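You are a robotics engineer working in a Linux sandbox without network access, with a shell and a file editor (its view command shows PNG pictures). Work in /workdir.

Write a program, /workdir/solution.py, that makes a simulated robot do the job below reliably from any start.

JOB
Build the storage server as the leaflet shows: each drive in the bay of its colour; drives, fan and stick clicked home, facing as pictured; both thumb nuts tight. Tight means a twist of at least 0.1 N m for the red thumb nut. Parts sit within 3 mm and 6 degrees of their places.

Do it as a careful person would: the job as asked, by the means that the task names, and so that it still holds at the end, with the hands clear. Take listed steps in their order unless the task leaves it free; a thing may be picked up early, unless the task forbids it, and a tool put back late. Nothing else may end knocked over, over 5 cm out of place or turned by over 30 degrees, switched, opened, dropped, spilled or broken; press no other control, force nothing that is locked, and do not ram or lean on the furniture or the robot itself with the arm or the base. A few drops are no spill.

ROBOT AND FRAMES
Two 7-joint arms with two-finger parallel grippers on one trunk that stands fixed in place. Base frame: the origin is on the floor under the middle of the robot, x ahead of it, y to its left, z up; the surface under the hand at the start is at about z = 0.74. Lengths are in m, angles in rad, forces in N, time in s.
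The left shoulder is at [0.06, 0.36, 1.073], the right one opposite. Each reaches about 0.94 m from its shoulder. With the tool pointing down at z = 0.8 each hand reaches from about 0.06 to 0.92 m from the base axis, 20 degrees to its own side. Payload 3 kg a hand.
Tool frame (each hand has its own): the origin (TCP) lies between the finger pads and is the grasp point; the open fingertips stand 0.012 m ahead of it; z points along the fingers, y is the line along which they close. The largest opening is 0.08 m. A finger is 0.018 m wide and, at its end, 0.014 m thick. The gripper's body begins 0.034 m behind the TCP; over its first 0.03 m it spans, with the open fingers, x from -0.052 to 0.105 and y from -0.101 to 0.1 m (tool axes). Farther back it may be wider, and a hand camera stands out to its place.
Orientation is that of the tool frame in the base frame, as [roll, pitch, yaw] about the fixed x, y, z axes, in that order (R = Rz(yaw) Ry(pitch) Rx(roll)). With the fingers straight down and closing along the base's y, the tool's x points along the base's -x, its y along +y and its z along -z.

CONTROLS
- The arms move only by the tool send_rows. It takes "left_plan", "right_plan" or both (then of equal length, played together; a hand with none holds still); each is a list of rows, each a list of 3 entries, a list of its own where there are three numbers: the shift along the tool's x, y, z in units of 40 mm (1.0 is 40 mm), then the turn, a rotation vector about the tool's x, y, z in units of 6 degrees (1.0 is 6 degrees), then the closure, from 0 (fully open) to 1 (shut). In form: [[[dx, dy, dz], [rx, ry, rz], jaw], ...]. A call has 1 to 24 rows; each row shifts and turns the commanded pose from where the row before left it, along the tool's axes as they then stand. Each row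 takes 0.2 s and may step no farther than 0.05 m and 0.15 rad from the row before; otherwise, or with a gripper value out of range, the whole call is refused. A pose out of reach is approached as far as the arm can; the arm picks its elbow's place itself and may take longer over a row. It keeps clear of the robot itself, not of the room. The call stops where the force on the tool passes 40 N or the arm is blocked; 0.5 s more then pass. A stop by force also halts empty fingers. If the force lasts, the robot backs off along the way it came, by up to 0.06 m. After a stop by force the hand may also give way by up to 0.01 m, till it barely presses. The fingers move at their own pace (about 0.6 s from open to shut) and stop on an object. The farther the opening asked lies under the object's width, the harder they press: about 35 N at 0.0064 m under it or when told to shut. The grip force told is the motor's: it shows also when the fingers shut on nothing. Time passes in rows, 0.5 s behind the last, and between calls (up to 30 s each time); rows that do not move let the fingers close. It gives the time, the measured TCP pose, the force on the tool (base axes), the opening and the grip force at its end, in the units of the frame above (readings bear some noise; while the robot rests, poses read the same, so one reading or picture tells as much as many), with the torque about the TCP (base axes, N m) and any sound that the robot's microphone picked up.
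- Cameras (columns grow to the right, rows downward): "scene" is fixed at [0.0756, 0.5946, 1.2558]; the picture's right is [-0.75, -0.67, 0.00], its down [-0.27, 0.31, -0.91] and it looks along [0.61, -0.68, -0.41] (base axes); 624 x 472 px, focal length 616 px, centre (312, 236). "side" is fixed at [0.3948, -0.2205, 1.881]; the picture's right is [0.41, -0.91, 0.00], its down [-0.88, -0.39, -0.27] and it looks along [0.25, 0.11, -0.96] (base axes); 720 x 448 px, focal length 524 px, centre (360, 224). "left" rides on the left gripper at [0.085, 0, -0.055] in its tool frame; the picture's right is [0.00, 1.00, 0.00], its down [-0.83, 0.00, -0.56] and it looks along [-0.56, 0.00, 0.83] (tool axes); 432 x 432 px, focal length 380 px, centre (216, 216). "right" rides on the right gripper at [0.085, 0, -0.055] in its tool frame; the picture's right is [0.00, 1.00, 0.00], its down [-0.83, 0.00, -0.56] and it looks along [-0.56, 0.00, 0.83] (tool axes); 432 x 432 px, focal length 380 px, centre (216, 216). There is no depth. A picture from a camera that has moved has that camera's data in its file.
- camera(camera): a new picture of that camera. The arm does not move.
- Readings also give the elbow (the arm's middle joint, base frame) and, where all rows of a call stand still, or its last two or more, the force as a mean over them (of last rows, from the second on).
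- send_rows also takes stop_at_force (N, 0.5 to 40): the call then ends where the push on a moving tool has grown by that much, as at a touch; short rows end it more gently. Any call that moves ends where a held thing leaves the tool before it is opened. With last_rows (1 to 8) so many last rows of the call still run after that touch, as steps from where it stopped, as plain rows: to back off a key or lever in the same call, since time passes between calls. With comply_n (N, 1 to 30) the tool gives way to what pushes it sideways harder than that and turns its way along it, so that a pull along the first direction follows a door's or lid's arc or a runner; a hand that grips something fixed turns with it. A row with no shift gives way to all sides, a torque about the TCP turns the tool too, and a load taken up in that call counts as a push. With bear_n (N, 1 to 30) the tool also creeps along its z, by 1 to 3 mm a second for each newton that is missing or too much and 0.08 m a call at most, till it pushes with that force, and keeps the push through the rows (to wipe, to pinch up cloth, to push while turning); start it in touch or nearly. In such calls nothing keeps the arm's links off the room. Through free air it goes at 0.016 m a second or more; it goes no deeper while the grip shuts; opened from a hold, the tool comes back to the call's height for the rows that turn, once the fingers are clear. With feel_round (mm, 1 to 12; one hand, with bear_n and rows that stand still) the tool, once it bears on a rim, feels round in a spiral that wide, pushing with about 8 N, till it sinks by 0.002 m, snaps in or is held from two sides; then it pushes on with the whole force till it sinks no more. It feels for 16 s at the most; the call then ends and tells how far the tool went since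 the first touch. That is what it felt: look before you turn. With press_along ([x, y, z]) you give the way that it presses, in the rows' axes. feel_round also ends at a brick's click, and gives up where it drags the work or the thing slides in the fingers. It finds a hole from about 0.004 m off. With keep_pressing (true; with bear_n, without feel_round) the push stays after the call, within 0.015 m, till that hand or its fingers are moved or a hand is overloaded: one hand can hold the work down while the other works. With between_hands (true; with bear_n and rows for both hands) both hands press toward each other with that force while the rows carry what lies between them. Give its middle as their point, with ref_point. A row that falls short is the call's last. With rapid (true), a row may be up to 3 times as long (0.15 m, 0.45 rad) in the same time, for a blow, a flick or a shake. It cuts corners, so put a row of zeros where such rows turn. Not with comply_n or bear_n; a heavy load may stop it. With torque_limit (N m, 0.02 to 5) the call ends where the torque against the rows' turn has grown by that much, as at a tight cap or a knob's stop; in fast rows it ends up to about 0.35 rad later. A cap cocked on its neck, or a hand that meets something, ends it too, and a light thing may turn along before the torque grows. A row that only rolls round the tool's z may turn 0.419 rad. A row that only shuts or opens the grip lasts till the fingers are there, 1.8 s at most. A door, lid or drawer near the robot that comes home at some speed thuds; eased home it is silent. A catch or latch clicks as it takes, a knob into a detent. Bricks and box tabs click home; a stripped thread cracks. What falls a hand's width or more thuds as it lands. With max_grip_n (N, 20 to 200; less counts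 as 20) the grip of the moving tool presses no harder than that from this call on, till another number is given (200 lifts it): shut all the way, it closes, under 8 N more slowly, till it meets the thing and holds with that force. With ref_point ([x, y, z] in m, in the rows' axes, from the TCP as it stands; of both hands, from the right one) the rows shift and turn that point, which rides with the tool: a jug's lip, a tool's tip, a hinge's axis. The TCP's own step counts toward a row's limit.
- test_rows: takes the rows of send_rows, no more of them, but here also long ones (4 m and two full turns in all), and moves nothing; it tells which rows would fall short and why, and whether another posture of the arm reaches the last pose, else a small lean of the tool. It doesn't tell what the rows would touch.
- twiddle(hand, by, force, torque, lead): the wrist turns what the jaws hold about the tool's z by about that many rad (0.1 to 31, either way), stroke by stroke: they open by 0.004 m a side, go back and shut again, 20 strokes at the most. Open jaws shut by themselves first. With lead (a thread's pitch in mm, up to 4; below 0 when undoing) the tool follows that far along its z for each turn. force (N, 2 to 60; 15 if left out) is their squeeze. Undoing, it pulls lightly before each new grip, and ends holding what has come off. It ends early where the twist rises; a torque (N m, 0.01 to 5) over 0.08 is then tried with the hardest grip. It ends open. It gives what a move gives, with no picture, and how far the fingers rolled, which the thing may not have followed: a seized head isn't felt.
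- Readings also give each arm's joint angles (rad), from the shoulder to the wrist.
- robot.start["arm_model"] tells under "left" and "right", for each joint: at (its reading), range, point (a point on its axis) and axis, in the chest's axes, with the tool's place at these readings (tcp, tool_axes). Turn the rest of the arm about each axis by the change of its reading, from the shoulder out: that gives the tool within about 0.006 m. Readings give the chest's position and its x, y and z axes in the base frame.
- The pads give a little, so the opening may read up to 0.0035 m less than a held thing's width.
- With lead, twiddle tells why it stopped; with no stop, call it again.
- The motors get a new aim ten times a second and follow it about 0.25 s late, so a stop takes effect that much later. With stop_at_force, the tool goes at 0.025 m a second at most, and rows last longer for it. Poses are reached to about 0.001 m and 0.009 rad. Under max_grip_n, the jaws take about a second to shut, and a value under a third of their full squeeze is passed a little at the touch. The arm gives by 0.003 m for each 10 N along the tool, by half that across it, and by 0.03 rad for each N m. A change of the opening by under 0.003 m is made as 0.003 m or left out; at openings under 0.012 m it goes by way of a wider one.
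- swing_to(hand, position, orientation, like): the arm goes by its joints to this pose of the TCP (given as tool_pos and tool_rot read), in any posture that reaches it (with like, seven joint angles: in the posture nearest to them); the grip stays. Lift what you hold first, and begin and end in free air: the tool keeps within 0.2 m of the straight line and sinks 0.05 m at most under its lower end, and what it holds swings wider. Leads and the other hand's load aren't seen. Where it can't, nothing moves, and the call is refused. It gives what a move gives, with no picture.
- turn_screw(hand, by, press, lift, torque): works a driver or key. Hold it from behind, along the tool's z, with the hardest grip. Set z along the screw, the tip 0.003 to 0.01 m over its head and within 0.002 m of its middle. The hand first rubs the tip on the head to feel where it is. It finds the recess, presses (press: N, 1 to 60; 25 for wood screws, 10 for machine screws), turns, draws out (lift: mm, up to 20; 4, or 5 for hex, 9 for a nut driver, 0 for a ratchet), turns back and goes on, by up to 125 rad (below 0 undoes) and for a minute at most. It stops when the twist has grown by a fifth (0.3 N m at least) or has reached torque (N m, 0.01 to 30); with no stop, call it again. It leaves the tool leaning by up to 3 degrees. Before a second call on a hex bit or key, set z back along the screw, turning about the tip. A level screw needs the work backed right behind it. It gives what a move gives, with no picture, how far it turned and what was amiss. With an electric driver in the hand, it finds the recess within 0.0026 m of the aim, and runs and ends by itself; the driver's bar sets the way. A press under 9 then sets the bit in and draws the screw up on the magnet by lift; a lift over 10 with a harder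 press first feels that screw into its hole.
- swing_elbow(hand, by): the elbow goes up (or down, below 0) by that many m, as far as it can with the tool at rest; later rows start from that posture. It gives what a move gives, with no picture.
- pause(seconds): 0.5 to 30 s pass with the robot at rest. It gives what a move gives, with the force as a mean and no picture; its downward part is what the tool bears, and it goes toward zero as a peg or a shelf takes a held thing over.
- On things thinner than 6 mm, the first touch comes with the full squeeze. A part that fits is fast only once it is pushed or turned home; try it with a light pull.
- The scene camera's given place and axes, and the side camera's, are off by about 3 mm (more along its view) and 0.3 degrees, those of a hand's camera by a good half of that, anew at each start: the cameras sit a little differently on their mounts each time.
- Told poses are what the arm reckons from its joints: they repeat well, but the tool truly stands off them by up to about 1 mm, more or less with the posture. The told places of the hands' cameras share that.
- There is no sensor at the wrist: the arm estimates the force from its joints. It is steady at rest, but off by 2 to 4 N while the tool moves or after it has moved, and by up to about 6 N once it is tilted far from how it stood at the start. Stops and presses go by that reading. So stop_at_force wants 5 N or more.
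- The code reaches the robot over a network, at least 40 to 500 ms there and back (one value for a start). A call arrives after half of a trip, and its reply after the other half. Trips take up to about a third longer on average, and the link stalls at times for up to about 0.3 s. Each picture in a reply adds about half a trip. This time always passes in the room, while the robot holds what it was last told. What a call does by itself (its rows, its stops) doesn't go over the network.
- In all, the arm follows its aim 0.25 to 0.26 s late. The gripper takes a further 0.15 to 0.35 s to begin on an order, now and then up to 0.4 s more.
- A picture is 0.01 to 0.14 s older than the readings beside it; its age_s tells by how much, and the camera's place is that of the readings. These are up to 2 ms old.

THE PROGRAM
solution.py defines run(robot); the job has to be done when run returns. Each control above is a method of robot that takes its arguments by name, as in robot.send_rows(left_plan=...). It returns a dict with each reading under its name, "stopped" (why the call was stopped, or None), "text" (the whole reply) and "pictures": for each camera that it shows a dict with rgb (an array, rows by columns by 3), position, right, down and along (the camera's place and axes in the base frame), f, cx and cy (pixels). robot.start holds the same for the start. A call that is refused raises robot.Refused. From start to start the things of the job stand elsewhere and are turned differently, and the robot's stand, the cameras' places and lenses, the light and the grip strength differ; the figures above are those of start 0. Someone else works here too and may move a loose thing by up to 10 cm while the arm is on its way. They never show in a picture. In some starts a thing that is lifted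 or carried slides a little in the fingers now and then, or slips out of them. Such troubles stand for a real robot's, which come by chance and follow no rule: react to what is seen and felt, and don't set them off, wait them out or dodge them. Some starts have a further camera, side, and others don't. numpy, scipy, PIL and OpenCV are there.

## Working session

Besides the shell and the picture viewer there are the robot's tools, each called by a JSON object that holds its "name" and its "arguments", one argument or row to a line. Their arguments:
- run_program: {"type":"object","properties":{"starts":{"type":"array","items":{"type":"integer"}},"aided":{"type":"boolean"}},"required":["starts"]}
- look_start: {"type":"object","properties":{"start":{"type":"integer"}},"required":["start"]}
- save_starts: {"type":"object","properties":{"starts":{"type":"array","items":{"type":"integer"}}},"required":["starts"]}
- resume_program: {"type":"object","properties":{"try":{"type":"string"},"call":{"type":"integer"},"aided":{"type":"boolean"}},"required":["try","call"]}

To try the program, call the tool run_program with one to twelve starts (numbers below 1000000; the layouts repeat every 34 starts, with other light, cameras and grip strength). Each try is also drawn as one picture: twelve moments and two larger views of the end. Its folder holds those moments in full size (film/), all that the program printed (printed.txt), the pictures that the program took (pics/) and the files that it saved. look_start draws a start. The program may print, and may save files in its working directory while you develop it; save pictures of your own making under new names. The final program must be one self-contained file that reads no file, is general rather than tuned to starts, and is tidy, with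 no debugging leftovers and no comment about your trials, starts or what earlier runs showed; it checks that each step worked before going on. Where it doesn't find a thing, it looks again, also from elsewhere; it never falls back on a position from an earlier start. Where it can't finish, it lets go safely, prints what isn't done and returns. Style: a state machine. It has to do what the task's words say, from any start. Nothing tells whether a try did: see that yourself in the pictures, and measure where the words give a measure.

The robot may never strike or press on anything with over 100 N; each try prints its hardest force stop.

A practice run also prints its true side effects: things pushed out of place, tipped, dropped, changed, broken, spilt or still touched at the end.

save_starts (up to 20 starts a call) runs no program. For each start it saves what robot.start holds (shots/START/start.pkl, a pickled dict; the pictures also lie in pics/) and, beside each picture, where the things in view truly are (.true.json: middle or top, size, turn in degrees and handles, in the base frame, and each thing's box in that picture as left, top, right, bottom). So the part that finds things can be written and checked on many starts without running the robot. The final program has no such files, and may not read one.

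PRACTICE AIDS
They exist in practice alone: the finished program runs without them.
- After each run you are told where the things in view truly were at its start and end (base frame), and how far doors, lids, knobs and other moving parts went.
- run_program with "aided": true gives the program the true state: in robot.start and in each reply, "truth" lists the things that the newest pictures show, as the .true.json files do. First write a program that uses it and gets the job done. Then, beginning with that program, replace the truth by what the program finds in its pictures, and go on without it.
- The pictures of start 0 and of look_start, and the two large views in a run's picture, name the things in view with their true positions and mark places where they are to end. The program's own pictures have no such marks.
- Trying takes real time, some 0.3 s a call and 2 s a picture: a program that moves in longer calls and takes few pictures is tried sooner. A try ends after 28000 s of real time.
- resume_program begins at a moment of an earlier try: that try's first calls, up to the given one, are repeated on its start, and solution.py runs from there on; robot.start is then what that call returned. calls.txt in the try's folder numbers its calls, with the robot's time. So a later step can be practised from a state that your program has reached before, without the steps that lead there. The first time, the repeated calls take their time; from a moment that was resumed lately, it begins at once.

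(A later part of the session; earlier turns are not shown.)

```bash
cd /workdir && ls && wc -l src/*.py && cat src/g_job.py
```

```text
L.sh
base.py
crp.py
dev.py
dev_shape.py
drops.py
ed.py
ex1.py
ex2.py
ex3.py
ex4.py
ex5.py
ex6.py
ex7.py
h1.py
h2.py
h3.py
h4.py
h5.py
h6.py
h7.py
held.py
hv.py
lay.py
lg.sh
meas.py
mk.py
mont.py
nutv.py
ov.py
pics
pk.py
rs.py
runs
shots
slides.py
slips.py
solution.py
src
src_v33
src_v38
src_v39
src_v40
start0
sv.py
t1.py
t10.py
t11.py
t12.py
t13.py
t14.py
t15.py
t16.py
t17.py
t18.py
t19.py
t2.py
t20.py
t21.py
t22.py
t23.py
t24.py
t25.py
t26.py
t27.py
t28.py
t29.py
t3.py
t30.py
t31.py
t32.py
t33.py
t34.py
t35.py
t36.py
t37.py
t38.py
t39.py
t4.py
t40.py
t41.py
t42.py
t43.py
t44.py
t45.py
t46.py
t47.py
t5.py
t50.py
t51.py
t52.py
t53.py
t54.py
t55.py
t56.py
t57.py
t58.py
t59.py
t6.py
t60.py
t61.py
t62.py
t63.py
t64.py
t65.py
t66.py
t67.py
t68.py
t69.py
t7.py
t8.py
t9.py
tg.py
tmp
tp.sh
tplan.py
tr.py
   149 src/a_geom.py
   216 src/b_arm.py
   431 src/c_see.py
   189 src/d_shapes.py
   346 src/e_world.py
   392 src/f_plan.py
   576 src/g_job.py
    92 src/z_dev.py
  2391 total


# ---------------------------------------------------------------- the job

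class State(enum.Enum):
    (SURVEY, CHOOSE, SLIDE, DRAG, PICK, HAND_OVER, CARRY, SET_DOWN, INSERT, REGRIP,
     PRESS, TAMP, SCREW, CHECK, RECOVER, FINISH, DONE) = range(17)


class Step:
    """A place in the chassis, the things that may go there, and how they are made fast.

    The hand lets go short of the place where it would touch a neighbour. Over that goal lies the mouth of a slot
    that the thing is tucked into, and the thing may stand proud by so much before it is made fast. Where the lid
    would hide the place from the hand's camera, the hand first stops at a lookout. All are in mm."""

    def __init__(self, things, position, fastening, proud, any_way=False, short=0.0, mouth=0.0, lookout=(0, 0, 0)):
        self.things, self.seat, self.fastening, self.any_way = things, shift(*np.multiply(position, MM)), fastening, any_way
        self.proud, self.short, self.mouth, self.lookout = proud * MM, short * MM, mouth * MM, np.multiply(lookout, MM)
        self.felt, self.done, self.misses, self.pushes = False, False, 0, 0

    def fits(self, grip):
        """A nut is screwed on with the hand along its axis."""
        return self.fastening is not State.SCREW or grip.straight


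def leaflet_steps(world):
    lid_top = POST_TOP + LID_THICKNESS
    return [*(Step([drive], (x, 0, DECK), State.PRESS, 18) for drive, x in zip(world.drives, BAYS.values())),
            Step([world.fan], (FAN_X, 0, DECK), State.PRESS, 0, short=12, mouth=4),
            Step([world.filter], (FILTER_X, 0, DECK), State.TAMP, 12, mouth=18),
            *(Step(world.panels, (0, y, DECK), State.TAMP, 10, mouth=16) for y in (GROOVE_Y, -GROOVE_Y)),
            Step([world.lid], (0, 0, POST_TOP), None, 3, any_way=True),
            *(Step(world.nuts, (x, 0, lid_top), State.SCREW, 5.9, any_way=True) for x in (POST_X, -POST_X)),
            Step([world.stick], (*PORT, DECK), State.PRESS, 5, lookout=(0, -14, 42))]


def station(x, y, lean, yaw=0):
    """The tool's pose from which its camera looks down on the bench."""
    return shift(x, y, BENCH_Z + 0.56) @ turn(z=yaw * DEG) @ turn(y=-lean * DEG) @ frame(rotation=[[0, -1, 0], [-1, 0, 0], [0, 0, -1]]) @ inverse(CAMERA)


STATIONS = [[station(0.57, 0.3, 10), station(0.57, 0.04, 10), station(0.57, -0.2, 10), station(0.6, -0.42, 10, -15)],
            [station(0.78, -0.48, 0, -15), station(0.78, -0.25, 0), station(0.78, 0.0, 0), station(0.78, 0.27, 0)]]
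NUT_PITCH = 0.8
TWISTS = ((15, 0.2), (15, 0.2), (40, 0.2), (40, 0.18), (40, 0.16), (40, 0.14), (40, 0.14))
PATIENCE = 80
REPEAT_COST = 0.4


def moved(before, after):
    distance, angle = apart(before, after)
    return distance > 12 * MM or angle > 12 * DEG


class Build:
    """The state machine. Each state's method does its part and returns the next state."""

    def __init__(self, robot):
        self.link = Link(robot)
        self.world = World(self.link)
        self.planner = Planner(self.world)
        self.steps = leaflet_steps(self.world)
        self.step = self.thing = self.plan = self.tool = None
        self.aligned = self.unsure = False
        self.keep_out = Boxes()
        self.effort = self.surveys = 0

    def run(self):
        state = State.SURVEY
        while state is not State.DONE:
            self.effort += 1
            if self.effort > 2 * PATIENCE:
                state = State.FINISH
            try:
                state = getattr(self, state.name.lower())()
            except Trouble as trouble:
                print(f"{state.name}: {trouble}")
                self.effort += 5
                state = State.RECOVER

    # ------------------------------------------------------------ moves

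    def travel(self, arm, goal):
        if arm.wandered > (1.2 if self.world.load(arm) else 0.6):
            self.park(arm)
        self.go(arm, goal)

    def go(self, arm, goal):
        if sum(apart(arm.pose, goal)) > 5 * MM:
            arm.way_out = UP
            poses = self.planner.route(arm, goal)
            stopped = arm.follow(poses) if poses else "no free way"
            if stopped or moved(arm.pose, goal):
                raise Trouble(f"the {arm.side} hand did not arrive: {stopped}")

    def skim(self, thing, goal):
        """Carries the thing close over the others until the tool is over the goal, if there is such a way. Returns whether it did."""
        arm = thing.carrier
        route = self.planner.low_route(thing, held(thing), arm.pose, goal)
        ways = ([raised(pose, extra) for pose in route.poses] for extra in (0, 0.015, 0.04))
        poses = next((way for way in ways if self.planner.room(arm, way) > 2 * MM), None)
        if not poses:
            return False
        poses, arm.way_out = [arm.pose, *arm.chain.between(arm.pose, poses[0], 0.012), *poses[1:]], UP
        summit = len(poses) - int(np.argmax([round(pose[2, 3], 4) for pose in poses[::-1]]))
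        stopped = arm.follow(poses[1:summit]) or arm.follow(poses[summit:], stop_at_force=12)
        self.feel_load(arm)
        if stopped:
            raise Trouble(f"the {arm.side} hand did not get through: {stopped}")
        return True

    def park(self, arm):
        goal = shift(0.45, -0.5 * arm.chain.sign, BENCH_Z + 0.38) @ DOWN
        if moved(arm.pose, goal):
            self.go(arm, goal)
        if arm.wandered > 0.3:
            arm.straighten()

    def rise(self, arm):
        """Lifts the hand over the things the way it came, gently at first."""
        height = above(arm.pose, self.planner.riding(arm))[2, 3] - arm.pose[2, 3]
        if height > 5 * MM:
            clear, top = (raised(arm.pose, by, arm.way_out) for by in (min(0.04, height), height))
            stopped = arm.follow(arm.chain.between(arm.pose, clear, 0.006) + arm.chain.between(clear, top, 0.02))
            self.feel_load(arm)
            if stopped and stopped != OUT_OF_REACH:
                raise Trouble(f"the {arm.side} hand could not rise: {stopped}")

    def descend(self, arm, goal, force=8, step=0.012, up=UP):
        """Goes over the goal and down to it, stopping at a touch. Returns the height that is left."""
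        over, arm.way_out = raised(goal, arm.pose[2, 3] - goal[2, 3], up), up
        arm.follow(arm.chain.between(arm.pose, over, 0.012) + [over] + arm.chain.between(over, goal, step), stop_at_force=force)
        self.feel_load(arm)
        return arm.pose[2, 3] - goal[2, 3]

    def come_down(self, arm, goal, force=8, up=UP):
        if self.descend(arm, goal, force, up=up) > 3 * MM:
            raise Trouble(f"the {arm.side} hand met something on its way down")

    def feel_load(self, arm):
        load = self.world.load(arm)
        if load and arm.empty:
            raise Trouble(f"the {load.name} slipped out")

    def reach_for(self, thing, arm, grip):
        """Brings the open hand down round the thing and shuts it. Returns False if the thing had moved."""
        world, planned = self.world, thing.pose
        grip.cost += REPEAT_COST
        self.park(world.other(arm))
        obstacles = world.solids(thing, world.bench, world.rack)
        openings = [min(grip.width + spare * MM, FULL_OPENING) for spare in (20, 12)]
        arm.opening = next((opening for opening in openings if opening > grip.release and not grip.roll
                            and arm.hand(opening).at(planned @ grip.approach).gap(obstacles) > 4 * MM), grip.release)
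        self.travel(arm, above(planned @ grip.approach, arm.hand()))
        for lift in (0.04, 0.0):
            view = world.picture(arm)
            if view.frames(view.project((thing.pose @ grip.pose)[:3, 3])[0], 30):
                if not world.locate(thing, [view]) or moved(planned, thing.pose):
                    self.rise(arm)
                    return False
            if grip.snug and not lift:
                self.straddle(thing, arm, thing.pose @ grip.pose)
            else:
                up = grip.way_out(thing.pose)
                self.come_down(arm, shift(*lift * up) @ thing.pose @ grip.approach, 10, up)
        self.take(thing, arm, grip)
        return True

    def straddle(self, thing, arm, tool):
        """Gets the jaws round a thing as wide as their opening.

        With the hand rolled a little, one finger feels the thing's top. The other, beside it, shoves it into line."""
        up = max(np.r_[thing.pose[:3, :3].T, -thing.pose[:3, :3].T], key=lambda axis: axis[2])
        obstacles = self.world.solids(thing, self.world.bench)
        side = max((1, -1), key=lambda side: thing.solid.at(shift(*0.004 * up - 0.012 * side * tool[:3, 1])).gap(obstacles))
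        across = side * tool[:3, 1]
        tip = min(place(tool, [(x, side * FULL_OPENING / 2, FINGERTIP) for x in (-9 * MM, 9 * MM)]), key=lambda point: point @ up)
        depth = ((thing.solid.corners() - tip) @ up).max() / MM

        def pose(out, under, roll=1.5):
            return shift(*tip + (out * across + (depth - under) * up) * MM) @ turn(*roll * DEG * np.cross(up, across)) @ shift(*-tip) @ tool

        def under():
            return depth - (place(arm.pose @ inverse(tool), tip) - tip) @ up / MM

        self.come_down(arm, pose(2.5, -4))
        self.descend(arm, pose(2.5, 7), 5, 1 * MM)
        touch = under()
        for start, end in ((2.5, -4), (-4, -6), (-6, -8), (-8, -10)):
            arm.creep([pose(start, touch - 1), pose(end, touch - 1), pose(end - 0.5, touch + 1), pose(end - 0.5, depth, 0)], 34)
            if under() > touch + min(4, 0.45 * depth):
                break

    def tuck(self, thing, goal, step):
        """Lowers a long thing into its slot. One corner goes in first and finds the slot's end, then the rest swings down.

        Of a panel it is the corner under the hand, whose place is known best."""
        arm, tool, mouth = thing.carrier, inverse(thing.local), step.mouth
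        half = thing.shape.solid.half[0] * [1, 1, 0]
        corner = np.sign(tool[:3, 3]) * half * (half == half.max()) * (1 if thing in self.world.panels else -1)
        along, across = unit(corner), unit(np.cross(UP, corner))

        def pose(inside, height, aside=0, tilt=8.3 * DEG):
            return goal @ shift(*corner + (aside * across - inside * along) * MM + height * UP) @ turn(*tilt * across) @ shift(*-corner) @ tool

        slack = 1.5 * (step.misses % 3)
        sway, beyond = 0.012 * half.max() / MM + slack / 3, 0.7 + 0.013 * half.max() / MM + slack
        path = [pose(4 + slack, mouth + under * MM, side * sway) for under, side in ((3, 0), (0, 0), (-1.5, 1), (-3, -1), (-5, 1), (-9, 0))]
        arm.creep(path + [pose(-beyond, mouth - 9 * MM), pose(-beyond, max(mouth - 12 * MM, 0), tilt=0)], 20)

    def take(self, thing, arm, grip):
        arm.set_opening(max(grip.width - 8 * MM, 0))
        if not -min(4 * MM, 0.6 * grip.width) < arm.gap - grip.width < 2.5 * MM + 0.012 * abs(grip.roll):
            arm.set_opening(min(max(arm.gap, grip.width) + 10 * MM, FULL_OPENING))
            raise Trouble(f"the {arm.side} hand missed the {thing.name}")
        arm.width = grip.width
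        miss = (inverse(arm.pose) @ thing.pose @ grip.approach)[:3, 3] * [1, 0, 1]
        askew = thing.fallen and not thing.poise and not square(thing.pose)
        thing.play = np.array([2.5 * MM, 2 * MM, 3 * DEG] if askew else [1.2 * MM, 0.1 * MM, 0.4 * DEG + min(thing.shape.lean, DEG)])
        thing.carrier, thing.local = arm, shift(*miss) @ inverse(grip.pose)

    def let_go(self, arm):
        thing = self.world.load(arm)
        thing.put(thing.pose)
        arm.set_opening(loose(arm.width))

    def over_top(self, thing, arm, grip, height):
        """Brings the shut fingertips this high over the thing's top."""
        self.park(self.world.other(arm))
        arm.opening = 0.0
        self.travel(arm, above(thing.pose @ grip.pose, arm.hand()))
        self.descend(arm, raised(thing.pose @ grip.pose, height), up=grip.way_out(thing.pose))

    def over_seated(self, thing):
        """Gets ready to press on a thing in the chassis. Returns the arm and its pose in touch with the seated thing."""
        self.step.pushes += 1
        holds = self.planner.holds(thing, raised(thing.pose, 2 * MM), self.planner.every_hold(thing.presses))
        if not holds:
            raise Trouble(f"no way to press the {thing.name}")
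        _, arm, grip = holds[0]
        self.over_top(thing, arm, grip, self.step.short + 6 * MM)
        return arm, thing.pose @ grip.pose

    def find_chassis(self, views):
        """Measures the chassis anew. If its edges are in sight but not where they were, it has to be looked for."""
        self.unsure = 0 < self.world.refine(self.world.chassis, views) <= FAIR_SHARE
        if self.unsure:
            raise Trouble("the chassis has moved")

    def seat(self, thing):
        """Takes the thing to be in the place of this step, whichever way round it was put there."""
        seats = [self.world.chassis.pose @ self.step.seat @ spin for spin in thing.alike]
        thing.put(min(seats, key=lambda seat: sum(apart(seat, thing.pose))), self.world.chassis)

    def arrange(self, thing, step):
        """Plans how the thing gets to the step's place or, with no step, out of the way. Returns the state that begins it."""
        planner, arm = self.planner, thing.carrier
        self.thing, self.step = thing, step
        goals = []
        if step:
            spins = thing.alike if step.any_way or thing.fallen and thing is self.world.stick else thing.alike[:1]
            goals = [raised(self.world.chassis.pose @ step.seat @ spin, step.short) for spin in spins]

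        def carry(starts):
            return planner.carry(thing, starts, goals, step and step.fits, self.keep_out)

        self.plan = carry([held(thing)] if arm else planner.grasps(thing))
        if self.plan:
            return State.PICK if not arm else State.HAND_OVER if self.plan.second else State.CARRY
        if arm:
            return self.put_back(thing)
        self.plan = planner.haul(thing, carry)
        return State.DRAG

    def put_back(self, thing):
        """A held thing that can't go on returns to where it was taken or to a free place, to be taken another way."""
        self.effort += 5
        self.plan = self.planner.direct(thing, [held(thing)], [thing.origin]) or self.planner.righting(thing, [held(thing)], self.keep_out)
        if not self.plan:
            raise Trouble(f"no way to move the {thing.name}")
        return State.CARRY

    # ------------------------------------------------------------ states

    def survey(self):
        """Looks over the bench, and again from other places while something is missing."""
        world, views = self.world, []
        aside = (0, 0.05, -0.05)[self.surveys % 3]
        self.surveys += 1
        for stations in STATIONS:
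            for pose in stations:
                arm = world.arms[int(pose[1, 3] < -0.1)]
                if not world.load(arm):
                    self.park(world.other(arm))
                    arm.opening = 0.05 if arm.camera_offset is None else FULL_OPENING
                    self.travel(arm, shift(0, aside, -abs(aside)) @ pose)
                    views.append(world.picture(arm))
            world.chassis.lost, self.unsure = world.chassis.lost or self.unsure, False
            missing = [thing.name for thing in world.things if thing.lost and not world.locate(thing, views)]
            if not missing:
                return State.CHOOSE
        raise Trouble(f"not found: {', '.join(missing)}")

    def choose(self):
        """Decides what is to be moved next."""
        world, planner = self.world, self.planner
        if any(map(world.load, world.arms)):
            if self.effort > PATIENCE:
                return self.put_back(self.thing)
            return State.SURVEY if self.unsure else self.arrange(self.thing, self.step)
        if self.effort > PATIENCE:
            return State.FINISH
        if self.unsure or any(thing.lost for thing in world.things):
            return State.SURVEY
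        distance, angle = apart(world.chassis.pose, planner.stand())
        if not self.aligned and distance < 15 * MM and angle < 5 * DEG:
            self.aligned, self.effort = True, 0
        if not self.aligned:
            self.plan, blockers, swept = planner.slide_path()
            self.keep_out = Boxes.joined([SERVER.at(planner.stand()), swept])
            return self.arrange(blockers[0], None) if blockers else State.SLIDE
        self.keep_out = SERVER.at(world.chassis.pose)
        for nut in () if world.lid.carrier else planner.stranded(self.keep_out):
            with contextlib.suppress(Trouble):
                return self.arrange(nut, None)
        steps = [step for step in self.steps if not step.done]
        if not steps:
            return State.FINISH
        for step in sorted((step for step in steps if step.things[0] in world.drives), key=lambda step: not step.things[0].fallen):
            with contextlib.suppress(Trouble):
                return self.arrange(step.things[0], step)
        step = steps[0]
        seat = world.chassis.pose @ step.seat
        return self.arrange(min((thing for thing in step.things if thing.carrier is None), key=lambda thing: apart(thing.pose, seat)[0]), step)

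    def drag(self):
        """Slides a thing that can't be gripped where it lies to a better place, under the shut fingertips."""
        (_, arm, grip), way = self.plan
        self.effort += 8
        self.over_top(self.thing, arm, grip, 6 * MM)
        arm.creep([raised(arm.pose, -0.014)], 6)
        pressing = raised(arm.pose, -3 * MM)
        arm.follow([pressing, *arm.chain.between(pressing, shift(*way) @ pressing, 5 * MM)], stop_at_force=25)
        self.thing.put(shift(*(arm.pose - pressing)[:2, 3]) @ self.thing.pose)
        self.rise(arm)
        self.world.locate(self.thing, [self.world.picture(arm)])
        return State.CHOOSE

    def slide(self):
        """Slides the chassis toward its stand, holding it by a bay and taking some of its weight."""
        chassis = self.world.chassis
        (_, arm, grip), poses = self.planner.slide_hold(self.plan)
        if self.reach_for(chassis, arm, grip):
            steps = [inverse(a @ grip.pose) @ b @ grip.pose for a, b in zip(poses, poses[1:])]
            stopped = arm.follow(list(itertools.accumulate(steps, np.matmul, initial=raised(arm.pose, 4 * MM))))
            self.let_go(arm)
            self.rise(arm)
            self.world.locate(chassis, [self.world.picture(arm)])
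            if stopped:
                raise Trouble(f"the chassis stuck: {stopped}")
        return State.CHOOSE

    def pick(self):
        """Takes the thing and tries it with a light pull. One that holds fast in its place has clicked or is on its thread."""
        thing, step, (_, arm, grip) = self.thing, self.step, self.plan.first
        if not self.reach_for(thing, arm, grip):
            return State.CHOOSE
        thing.origin, start = thing.pose, arm.pose
        in_place = step and step.fastening in (State.PRESS, State.SCREW) and apart(thing.pose, self.world.chassis.pose @ step.seat)[0] < 6 * MM
        arm.way_out = arm.way_out if grip.along_fingers else UP
        fast = arm.creep([raised(start, LIFT, arm.way_out)], 9 if in_place else 25)
        self.feel_load(arm)
        if thing.fallen and thing in self.world.panels:
            return self.missed()
        if not fast:
            return State.HAND_OVER if self.plan.second else State.CARRY
        self.descend(arm, start)
        if in_place and step.fastening is State.SCREW:
            return State.SCREW
        self.let_go(arm)
        self.rise(arm)
        if not in_place:
            raise Trouble(f"the {thing.name} is stuck")
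        step.felt = True
        self.seat(thing)
        return State.CHECK

    def hand_over(self):
        world, thing = self.world, self.thing
        giver, (_, taker, grip) = thing.carrier, self.plan.second
        self.rise(giver)
        self.travel(giver, self.plan.meeting @ inverse(thing.local))
        world.gauge(thing, [world.picture(giver)])
        taker.opening = min(grip.width + 12 * MM, FULL_OPENING)
        self.travel(taker, thing.pose @ grip.pose @ shift(z=-0.06))
        view = world.picture(taker)
        seen, _ = fit(thing.shape, thing.pose, [view], Boxes(), thing.shape.middle(thing.pose), [2 * MM] * 3 + [1 * DEG] * 3)
        if taker.follow(taker.chain.between(taker.pose, seen @ grip.pose @ shift(z=-0.04), 0.012)
                        + [seen @ grip.pose @ shift(z=z) for z in np.linspace(-0.04, 0, 5)], stop_at_force=8):
            raise Trouble("the hands met at the handover")
        thing.put(seen, giver)
        self.take(thing, taker, grip)
        giver.set_opening(loose(giver.width))
        giver.follow([giver.pose @ shift(z=-back) for back in np.r_[np.arange(0.003, 0.025, 0.003), 0.04, 0.06, 0.08]])
        self.feel_load(taker)
        world.gauge(thing, [world.picture(taker)])
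        self.park(giver)
        return State.CHOOSE

    def carry(self):
        """Brings the thing just over its goal and measures both. Panels, whose tilt in the fingers can't be seen, go high."""
        world, thing, step = self.world, self.thing, self.plan.final and self.step
        arm, chassis, goal = thing.carrier, world.chassis, self.plan.goal
        seat, planned, entry = inverse(chassis.pose) @ goal, goal @ inverse(thing.local), self.planner.entry(thing, goal)
        self.park(world.other(arm))
        lookout = chassis.pose[:3, :3] @ step.lookout if step else np.zeros(3)
        if thing in world.panels or not self.skim(thing, shift(*lookout) @ raised(planned, entry)):
            self.rise(arm)
            over = above(shift(*lookout) @ planned, self.planner.riding(arm))
            if not self.planner.route(arm, over):
                return self.put_back(thing)
            self.travel(arm, over)
        for near in (False,) if lookout.any() else (False, True):
            views = [world.picture(arm)]
            self.feel_load(arm)
            world.gauge(thing, views)
            if step and thing is not world.lid:
                self.find_chassis(views)
                goal = chassis.pose @ seat
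            self.tool = goal @ inverse(thing.local)
            if moved(planned, self.tool):
                self.rise(arm)
                return State.CHOOSE
            if not near and self.descend(arm, raised(self.tool, entry)) > 3 * MM:
                return self.missed()
        return State.INSERT if step else State.SET_DOWN

    def missed(self):
        """The held thing met something too early."""
        if self.step:
            self.step.misses += 1
            if self.thing in self.world.panels:
                return State.REGRIP
        raise Trouble(f"the {self.thing.name} did not reach its place")

    def set_down(self):
        arm = self.thing.carrier
        self.descend(arm, raised(self.tool, -3 * MM), 9, 2 * MM)
        self.let_go(arm)
        self.thing.fallen |= not square(self.thing.pose)
        self.rise(arm)
        self.world.locate(self.thing, [self.world.picture(arm)])
        return State.CHOOSE

    def insert(self):
        """Lowers the thing into its place, feeling for the opening if it has to."""
        thing, step, arm, tool = self.thing, self.step, self.thing.carrier, self.tool
        self.link.clicked, step.pushes = False, 0
        if step.mouth:
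            self.tuck(thing, tool @ thing.local, step)
        left = self.descend(arm, raised(tool, -3 * MM), 9, 2 * MM) - 3 * MM
        if left > step.proud and not step.mouth:
            arm.send([np.eye(4)] * 2, bear_n=8, feel_round=5, press_along=(-UP @ arm.pose[:3, :3]).tolist())
            self.feel_load(arm)
            left = arm.pose[2, 3] - tool[2, 3]
        pushed = step.fastening is State.PRESS and not step.short and not self.link.clicked
        if left > step.proud or pushed and left < MM:
            return self.missed()
        if step.fastening is State.SCREW:
            return State.SCREW
        if pushed:
            self.descend(arm, raised(tool, -10 * MM), 34, 1 * MM)
        step.felt = step.fastening is State.PRESS and self.link.clicked
        self.let_go(arm)
        self.seat(thing)
        self.rise(arm)
        return step.fastening if step.fastening and not step.felt else State.CHECK

    def regrip(self):
        """Stands a panel, which may have slid in the fingers unseen, on the deck beside its groove and takes it anew."""
        thing, arm = self.thing, self.thing.carrier
        grip = min(thing.grips, key=lambda grip: sum(apart(grip.pose, inverse(thing.local))))
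        self.effort += 5
        self.rise(arm)
        stand = self.plan.goal @ shift(y=9 * MM * np.sign(self.step.seat[1, 3]))
        self.descend(arm, raised(stand @ grip.pose, 0.03))
        self.descend(arm, raised(stand @ grip.pose, -4 * MM), 14, 2 * MM)
        self.let_go(arm)
        thing.put(stand)
        self.descend(arm, stand @ grip.pose)
        self.take(thing, arm, grip)
        self.rise(arm)
        return State.CHOOSE

    def press(self):
        """Presses the thing down with the shut fingertips, ever more firmly, until it snaps home."""
        arm, goal = self.over_seated(self.thing)
        for force, pace in ((34, 1 * MM), (40, 2 * MM)):
            if not self.link.clicked:
                self.descend(arm, raised(goal, -16 * MM), force, pace)
        self.step.felt = self.link.clicked
        self.rise(arm)
        return State.CHECK

    def tamp(self):
        """Presses lightly on the thing's top and feels that it is where it should be."""
        arm, goal = self.over_seated(self.thing)
        self.step.felt = abs(self.descend(arm, raised(goal, -6 * MM), 14, 1.5 * MM) - 6 * MM) < 2.5 * MM
        self.rise(arm)
        return State.CHECK

    def screw(self):
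        """Runs the nut down its stud until the twist rises."""
        arm = self.thing.carrier
        self.seat(self.thing)
        arm.exact, arm.opening = None, 0.03
        for squeeze, torque in TWISTS:
            why = self.link.call("twiddle", hand=arm.side, by=20, force=squeeze, torque=torque, lead=NUT_PITCH)["text"].partition("stopped:")[2]
            if why:
                break
        self.step.felt = "torque asked" in why
        self.rise(arm)
        return State.CHECK

    def check(self):
        """The step is done if the thing was felt to go home and isn't seen elsewhere. Else it is pressed again, or counts as loose."""
        world, thing, step = self.world, self.thing, self.step
        arm = min(world.arms, key=lambda arm: apart(arm.pose, thing.pose)[0])
        views = [world.picture(arm)]
        if step.fastening:
            world.refine(world.chassis, views)
        seat = thing.pose
        thing.fallen, thing.origin = bool(step.fastening) and not step.felt, seat
        seen = thing not in world.panels and world.locate(thing, views)
        step.felt |= seen and not step.fastening
        in_place = not seen or apart(seat, thing.pose)[0] < step.short + 9 * MM and thing.pose[2, 2] > np.cos(7 * DEG)
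        if in_place and (step.felt or step.fastening in (State.PRESS, State.TAMP) and step.pushes < 2):
            thing.put(seat, world.chassis)
            if not step.felt:
                return step.fastening
            if thing is world.lid:
                world.merge_lid()
            step.done, self.effort = True, 0
            return State.CHOOSE
        thing.carrier, thing.local, step.felt = None, thing.pose, False
        raise Trouble(f"the {thing.name} is not home")

    def recover(self):
        """Frees the hands. A thing that slipped out has to be found again."""
        world = self.world
        for arm in world.arms:
            load = world.load(arm)
            if load and (arm.empty or load is world.chassis):
                self.let_go(arm)
                load.lost, load.fallen = True, load is not world.chassis
                load.seat = self.step and self.step.seat
            self.rise(arm)
        return State.CHECK if self.step and not self.step.done and self.thing.carrier is world.chassis else State.CHOOSE

    def finish(self):
        """Sets down whatever is still held, clears the hands and tells what is left undone."""
        for arm in self.world.arms:
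            with contextlib.suppress(Trouble):
                if self.world.load(arm):
                    self.descend(arm, raised(arm.pose, BENCH_Z - lowest(self.planner.riding(arm).at(arm.pose))), 15)
                    self.let_go(arm)
                self.rise(arm)
                self.park(arm)
        undone = [step.things[0].name for step in self.steps if not step.done]
        print(f"Not done: {', '.join(undone)}" if undone else "The server is built.")
        return State.DONE


def run(robot):
    Build(robot).run()
```

```bash
cd /workdir && cat src/a_geom.py src/b_arm.py
```

```text
import contextlib
import enum
import itertools
from collections import namedtuple

import cv2
import numpy as np
from scipy.ndimage import maximum_filter1d
from scipy.sparse import csr_matrix
from scipy.sparse.csgraph import dijkstra
from scipy.spatial.transform import Rotation

MM = 0.001
DEG = np.pi / 180
X, Y, UP = np.eye(3)
BENCH_Z = 0.74
SIDES = ("left", "right")


# ---------------------------------------------------------------- geometry

def frame(position=(0, 0, 0), rotation=None):
    pose = np.eye(4)
    pose[:3, 3] = position
    if rotation is not None:
        pose[:3, :3] = rotation
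    return pose


def shift(x=0.0, y=0.0, z=0.0):
    return frame((x, y, z))


def turn(x=0.0, y=0.0, z=0.0):
    """The pose turned by this rotation vector."""
    return frame(rotation=cv2.Rodrigues(np.array([x, y, z], float))[0])


def raised(pose, by, way=UP):
    return shift(*by * way / way[2]) @ pose


def inverse(pose):
    return frame(-pose[:3, :3].T @ pose[:3, 3], pose[:3, :3].T)


def place(pose, points):
    return np.asarray(points) @ pose[:3, :3].T + pose[:3, 3]


def unit(vectors):
    return vectors / (np.linalg.norm(vectors, axis=-1, keepdims=True) + 1e-12)


def rotation_vector(pose):
    return Rotation.from_matrix(pose[:3, :3]).as_rotvec()


def twist(step):
    return shift(*step[:3]) @ turn(*step[3:])


def untwist(pose):
    return np.r_[pose[:3, 3], rotation_vector(pose)]


def apart(a, b):
    """Distance and angle between two poses."""
    step = untwist(inverse(a) @ b)
    return np.linalg.norm(step[:3]), np.linalg.norm(step[3:])


def heading(pose):
    return np.arctan2(pose[1, 0], pose[0, 0])


def square(pose):
    """Whether one of the pose's axes is upright."""
    return np.abs(pose[2, :3]).max() > np.cos(4 * DEG)


def wrapped(angle):
    return (angle + np.pi) % (2 * np.pi) - np.pi


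class Boxes:
    """Oriented boxes: centres, axes (as columns) and half sizes."""

    def __init__(self, centre=(), axes=(), half=()):
        self.centre = np.reshape(centre, (-1, 3))
        self.axes = np.reshape(axes, (-1, 3, 3))
        self.half = np.reshape(half, (-1, 3))

    @classmethod
    def spanning(cls, spans):
        """Boxes from their x, y and z spans in mm."""
        spans = np.reshape(spans, (-1, 3, 2)) * MM
        return cls(spans.mean(2), [np.eye(3)] * len(spans), np.ptp(spans, axis=2) / 2)

    @classmethod
    def joined(cls, groups):
        groups = [cls(), *groups]
        return cls(*(np.concatenate([getattr(g, key) for g in groups]) for key in ("centre", "axes", "half")))

    def at(self, pose):
        return Boxes(place(pose, self.centre), pose[:3, :3] @ self.axes, self.half)

    def part(self, index):
        return Boxes(self.centre[index], self.axes[index], self.half[index])

    def grown(self, by):
        return Boxes(self.centre, self.axes, np.maximum(self.half + by, 0.1 * MM))

    def corners(self):
        signs = np.array(list(itertools.product((-1, 1), repeat=3)))
        return self.centre[:, None] + np.einsum("bij,bkj->bki", self.axes, signs * self.half[:, None])

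    def distance(self, points):
        """Distance from each point to the nearest box."""
        local = np.einsum("bji,pbj->pbi", self.axes, np.asarray(points)[:, None] - self.centre)
        return np.linalg.norm(np.maximum(np.abs(local) - self.half, 0), axis=2).min(1, initial=1.0)

    def hit(self, eye, rays):
        """After how many of its own lengths each ray from the eye meets a box."""
        start = np.float32(np.einsum("bji,bj->ib", self.axes, eye - self.centre))[..., None]
        slope = 1 / (np.float32(self.axes.transpose(2, 0, 1)) @ np.float32(rays.T) + 1e-12)
        middle, half = -start * slope, np.float32(self.half.T)[..., None] * np.abs(slope)
        enter, leave = (middle - half).max(0), (middle + half).min(0)
        return np.where((enter < leave) & (leave > 0), enter, np.inf).min(0, initial=np.inf)

    def gap(self, other):
        """A lower bound of the distance to other boxes, by separating axes; below 0 they overlap."""
        offset = other.centre[None] - self.centre[:, None]
        radii = np.linalg.norm(self.half, axis=1)[:, None] + np.linalg.norm(other.half, axis=1)
        i, j = np.nonzero(np.linalg.norm(offset, axis=2) - radii < 0.05)
        if not len(i):
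            return 0.05
        a, b = self.axes[i].transpose(0, 2, 1), other.axes[j].transpose(0, 2, 1)
        crossed = np.cross(a[:, :, None], b[:, None]).reshape(-1, 9, 3)
        ways = unit(np.concatenate([a, b, crossed, offset[i, j, None]], axis=1))
        reach = (np.abs(ways @ self.axes[i]) @ self.half[i, :, None]
                 + np.abs(ways @ other.axes[j]) @ other.half[j, :, None])
        gaps = (np.abs(ways @ offset[i, j, :, None]) - reach)[..., 0]
        gaps[np.linalg.norm(ways, axis=2) < 0.5] = -1
        return min(0.05, gaps.max(1).min())


def lowest(boxes):
    return boxes.corners()[..., 2].min()


# ---------------------------------------------------------------- the arms

class Trouble(Exception):
    """A step did not work out."""


DOWN = turn(y=np.pi)
CAMERA = shift(0.085, 0, -0.055) @ frame(rotation=np.transpose([[0, 1, 0], [-0.8267, 0, -0.5627], [-0.5627, 0, 0.8267]]))
FULL_OPENING = 0.08
FINGERTIP = 0.012
WRIST = (0, 0, -0.207)
OUT_OF_REACH = "out of reach"


def finger_boxes(opening):
    inner = opening / 2 / MM
    steps = ((9.3, 14.5, -6, 12), (9.5, 17.3, -9, -6), (10, 19.7, -13, -9), (10, 22.6, -18, -13), (10.5, 26.5, -34, -18))
    return Boxes.spanning([[(-half, half), (sign * inner, sign * (inner + thick)), (back, front)]
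                           for sign in (-1, 1) for half, thick, back, front in steps])


PALM = Boxes.spanning([[(-22, 22), (-103, 103), (-50, -34)], [(-31, 31), (-103, 103), (-110, -50)],
                       [(-52, -30), (-16, 16), (-83, -45)], [(78, 108), (-16, 16), (-85, -48)],
                       [(30, 90), (-16, 16), (-100, -68)], [(-44, 44), (-44, 44), (-290, -110)]])


def rod(start, end, radius):
    along = unit(end - start)
    across = unit(np.cross(along, UP + 1e-3))
    axes = np.transpose([along, across, np.cross(along, across)])
    return Boxes((start + end) / 2, axes, [np.linalg.norm(end - start) / 2 + radius, radius, radius])


class Chain:
    """Kinematics of one arm, for many poses at once."""

    def __init__(self, model, chest, side):
        self.rest = np.array(model["at"])
        self.low, self.high = np.transpose(model["range"]) + [[0.08], [-0.08]]
        self.low[3] = 0.75
        self.points = place(chest, model["point"])
        self.axes = unit(np.array(model["axis"])) @ chest[:3, :3].T
        self.tool = chest @ frame(model["tcp"], Rotation.from_matrix(np.transpose(model["tool_axes"])).as_matrix())
        self.sign = 1 if side == "right" else -1

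    def forward(self, joints):
        """Tool poses, joint points and joint axes."""
        moved = np.tile(np.eye(4), (len(joints), 1, 1))
        points, axes = [], []
        for point, axis, angle in zip(self.points, self.axes, (joints - self.rest).T):
            points.append(moved[:, :3, :3] @ point + moved[:, :3, 3])
            axes.append(moved[:, :3, :3] @ axis)
            step = np.tile(np.eye(4), (len(joints), 1, 1))
            step[:, :3, :3] = Rotation.from_rotvec(angle[:, None] * axis).as_matrix()
            step[:, :3, 3] = point - step[:, :3, :3] @ point
            moved = moved @ step
        return moved @ self.tool, np.stack(points, 1), np.stack(axes, 1)

    def bearing(self, pose):
        wrist = place(pose, WRIST) - self.points[0]
        return np.arctan2(wrist[1], wrist[0])

    def split(self, pose):
        """Position, lean from straight down, and spin counted within the last joint's range."""
        axis = np.cross(-UP, pose[:3, 2])
        lean = unit(axis) * np.arctan2(np.linalg.norm(axis), -pose[2, 2])
        middle = self.bearing(pose) + self.sign * np.pi / 4
        spin = middle + wrapped(heading(turn(*-lean) @ pose @ DOWN) - middle)
        return np.r_[pose[:3, 3], lean[:2], spin]

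    @staticmethod
    def merge(parts):
        return shift(*parts[:3]) @ turn(*parts[3:5]) @ turn(z=parts[5]) @ DOWN

    def turning(self, start, goal):
        """How far the tool turns from start to goal, the way round that the wrist can."""
        change = self.split(goal) - self.split(start)
        return np.linalg.norm(change[3:5]) + abs(change[5])

    def between(self, start, goal, step):
        """Poses from start to goal, no farther apart than the step."""
        count = int(max(apart(start, goal)[0] / step, self.turning(start, goal) / min(3.5 * step, 0.14))) + 1
        return [self.merge(parts) for parts in np.linspace(self.split(start), self.split(goal), count + 1)[1:]]

    def solve(self, poses):
        """Joint angles with the elbow up, and a strain that is infinite for poses out of reach."""
        goals = np.array(poses)
        bearing = np.array([self.bearing(pose) for pose in poses])
        spin = np.array([self.split(pose)[5] for pose in poses])
        joints = np.tile([0, 0.4, 0, 1.6, 0, 1.0, 0], (len(goals), 1))
        joints[:, 0], joints[:, 6] = self.sign * bearing, self.sign * (bearing - spin)
        for gain in [0.3] * 14 + [0.0] * 6:
            joints = np.clip(joints, self.low, self.high)
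            tools, points, axes = self.forward(joints)
            error = np.c_[goals[:, :3, 3] - tools[:, :3, 3],
                          0.2 * Rotation.from_matrix(goals[:, :3, :3] @ tools[:, :3, :3].transpose(0, 2, 1)).as_rotvec()]
            slope = np.concatenate([np.cross(axes, tools[:, None, :3, 3] - points), 0.2 * axes], axis=2)
            pull = -gain * joints * [0, 0, 1, 0, 0.3, 0, 0]
            rest = error - np.einsum("njk,nj->nk", slope, pull)
            solved = np.linalg.solve(slope.transpose(0, 2, 1) @ slope + 2e-4 * np.eye(6), rest[..., None])
            joints = joints + np.clip(pull + (slope @ solved)[..., 0], -0.4, 0.4)
        room = np.minimum(joints - self.low, self.high - joints)
        strain = np.exp(-np.maximum(room, 0) / 0.25).sum(1)
        return joints, np.where(np.linalg.norm(error, axis=1) < 1.5 * MM, strain, np.inf)

    def links(self, joints):
        """Boxes round the upper arm, forearm and wrist, for each set of joint angles."""
        tools, points, _ = self.forward(joints)
        return [Boxes.joined([rod(p[1], p[3], 0.065), rod(p[3], p[4], 0.055), rod(p[4], place(tool, WRIST), 0.045)])
                for tool, p in zip(tools, points)]

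    def wrist_gaps(self, joints, obstacles):
        """How far the wrist and the fork on its inner side stay from the obstacles."""
        _, points, axes = self.forward(joints)
        inward, back = self.sign * axes[:, 5], unit(points[:, 3] - points[:, 4])
        balls = ((-0.01, 0, 0.052), (0.04, 0, 0.052), (0.085, 0, 0.046), (0.08, 0.07, 0.046), (0.06, 0.13, 0.05), (0.01, 0.19, 0.06))
        return np.min([obstacles.distance(points[:, 4] + aside * inward + behind * back) - radius for aside, behind, radius in balls], 0)


class Link:
    """The robot and its newest readings."""

    def __init__(self, robot):
        self.robot = robot
        self.readings = dict(robot.start)
        self.clicked = False

    def call(self, control, **arguments):
        try:
            reply = getattr(self.robot, control)(**arguments)
        except self.robot.Refused as refusal:
            raise Trouble(f"{control} was refused: {refusal}") from refusal
        self.readings.update(reply)
        self.clicked |= "snap" in reply["text"]
        return reply


class Arm:
    """One arm: its readings, its room in space and its plain moves."""

    def __init__(self, link, side):
        self.link, self.side = link, side
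        start = link.readings
        chest = frame(start["chest position"], np.transpose(start["chest axes"]))
        self.chain = Chain(start["arm_model"][side], chest, side)
        self.opening = min(self.gap, FULL_OPENING)
        self.camera_offset = None
        self.exact = None
        self.width = 0.0
        self.way_out = UP

    def reading(self, name):
        return np.array(self.link.readings[f"{self.side}_{name}"], float)

    @property
    def pose(self):
        """The tool's pose: as the newest picture tells it, which is the finer measure, until the arm moves."""
        if self.exact is not None:
            return self.exact
        return frame(self.reading("tool_pos"), Rotation.from_euler("xyz", self.reading("tool_rot")).as_matrix())

    @property
    def gap(self):
        return float(self.reading("finger_gap"))

    @property
    def empty(self):
        """Whether the jaws have shut farther than the thing that they held would let them."""
        return self.gap < max(self.width - 4 * MM, 0.4 * self.width)

    @property
    def wandered(self):
        """How far the upper arm has rolled away from the posture with the elbow up, for which paths are planned."""
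        return abs(self.reading("joint angles")[2] - self.chain.solve([self.pose])[0][0, 2])

    def hand(self, opening=None):
        """Boxes round the hand, in the tool frame."""
        return Boxes.joined([PALM, finger_boxes(self.gap if opening is None else opening)])

    def body(self):
        return Boxes.joined([self.hand().at(self.pose), *self.chain.links(self.reading("joint angles")[None])])

    def send(self, steps, **options):
        """Sends steps given in the tool frame, and returns the reply."""
        closure = float(np.clip(1 - self.opening / FULL_OPENING, 0, 1))
        rows = [[(step[:3] / 0.04).tolist(), (step[3:] / (6 * DEG)).tolist(), closure] for step in map(untwist, steps)]
        self.exact = None
        return self.link.call("send_rows", **{f"{self.side}_plan": rows}, **options)

    def follow(self, poses, **options):
        """Runs through the poses, and returns why it was stopped, if it was."""
        steps = [inverse(a) @ b for a, b in zip([self.pose, *poses], poses)]
        for first in range(0, len(steps), 24):
            stopped = self.send(steps[first:first + 24], **options)["stopped"]
            if stopped:
                return stopped
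            if apart(self.pose, poses[:first + 24][-1])[0] > 0.02:
                return OUT_OF_REACH
        return None

    def creep(self, corners, force):
        """Goes slowly from corner to corner, and stops where the push grows by this force."""
        corners = [self.pose, *corners]
        return self.follow([pose for a, b in zip(corners, corners[1:]) for pose in self.chain.between(a, b, 2 * MM) + [b]], stop_at_force=force)

    def straighten(self):
        """Swings into the posture with the elbow up. The hand must be in free air."""
        position, orientation, like = self.reading("tool_pos"), self.reading("tool_rot"), self.chain.solve([self.pose])[0][0]
        self.exact = None
        self.link.call("swing_to", hand=self.side, position=position.tolist(), orientation=orientation.tolist(), like=like.tolist())

    def set_opening(self, opening, **options):
        self.opening = opening
        return self.send([np.eye(4)] * 2, **options)
```

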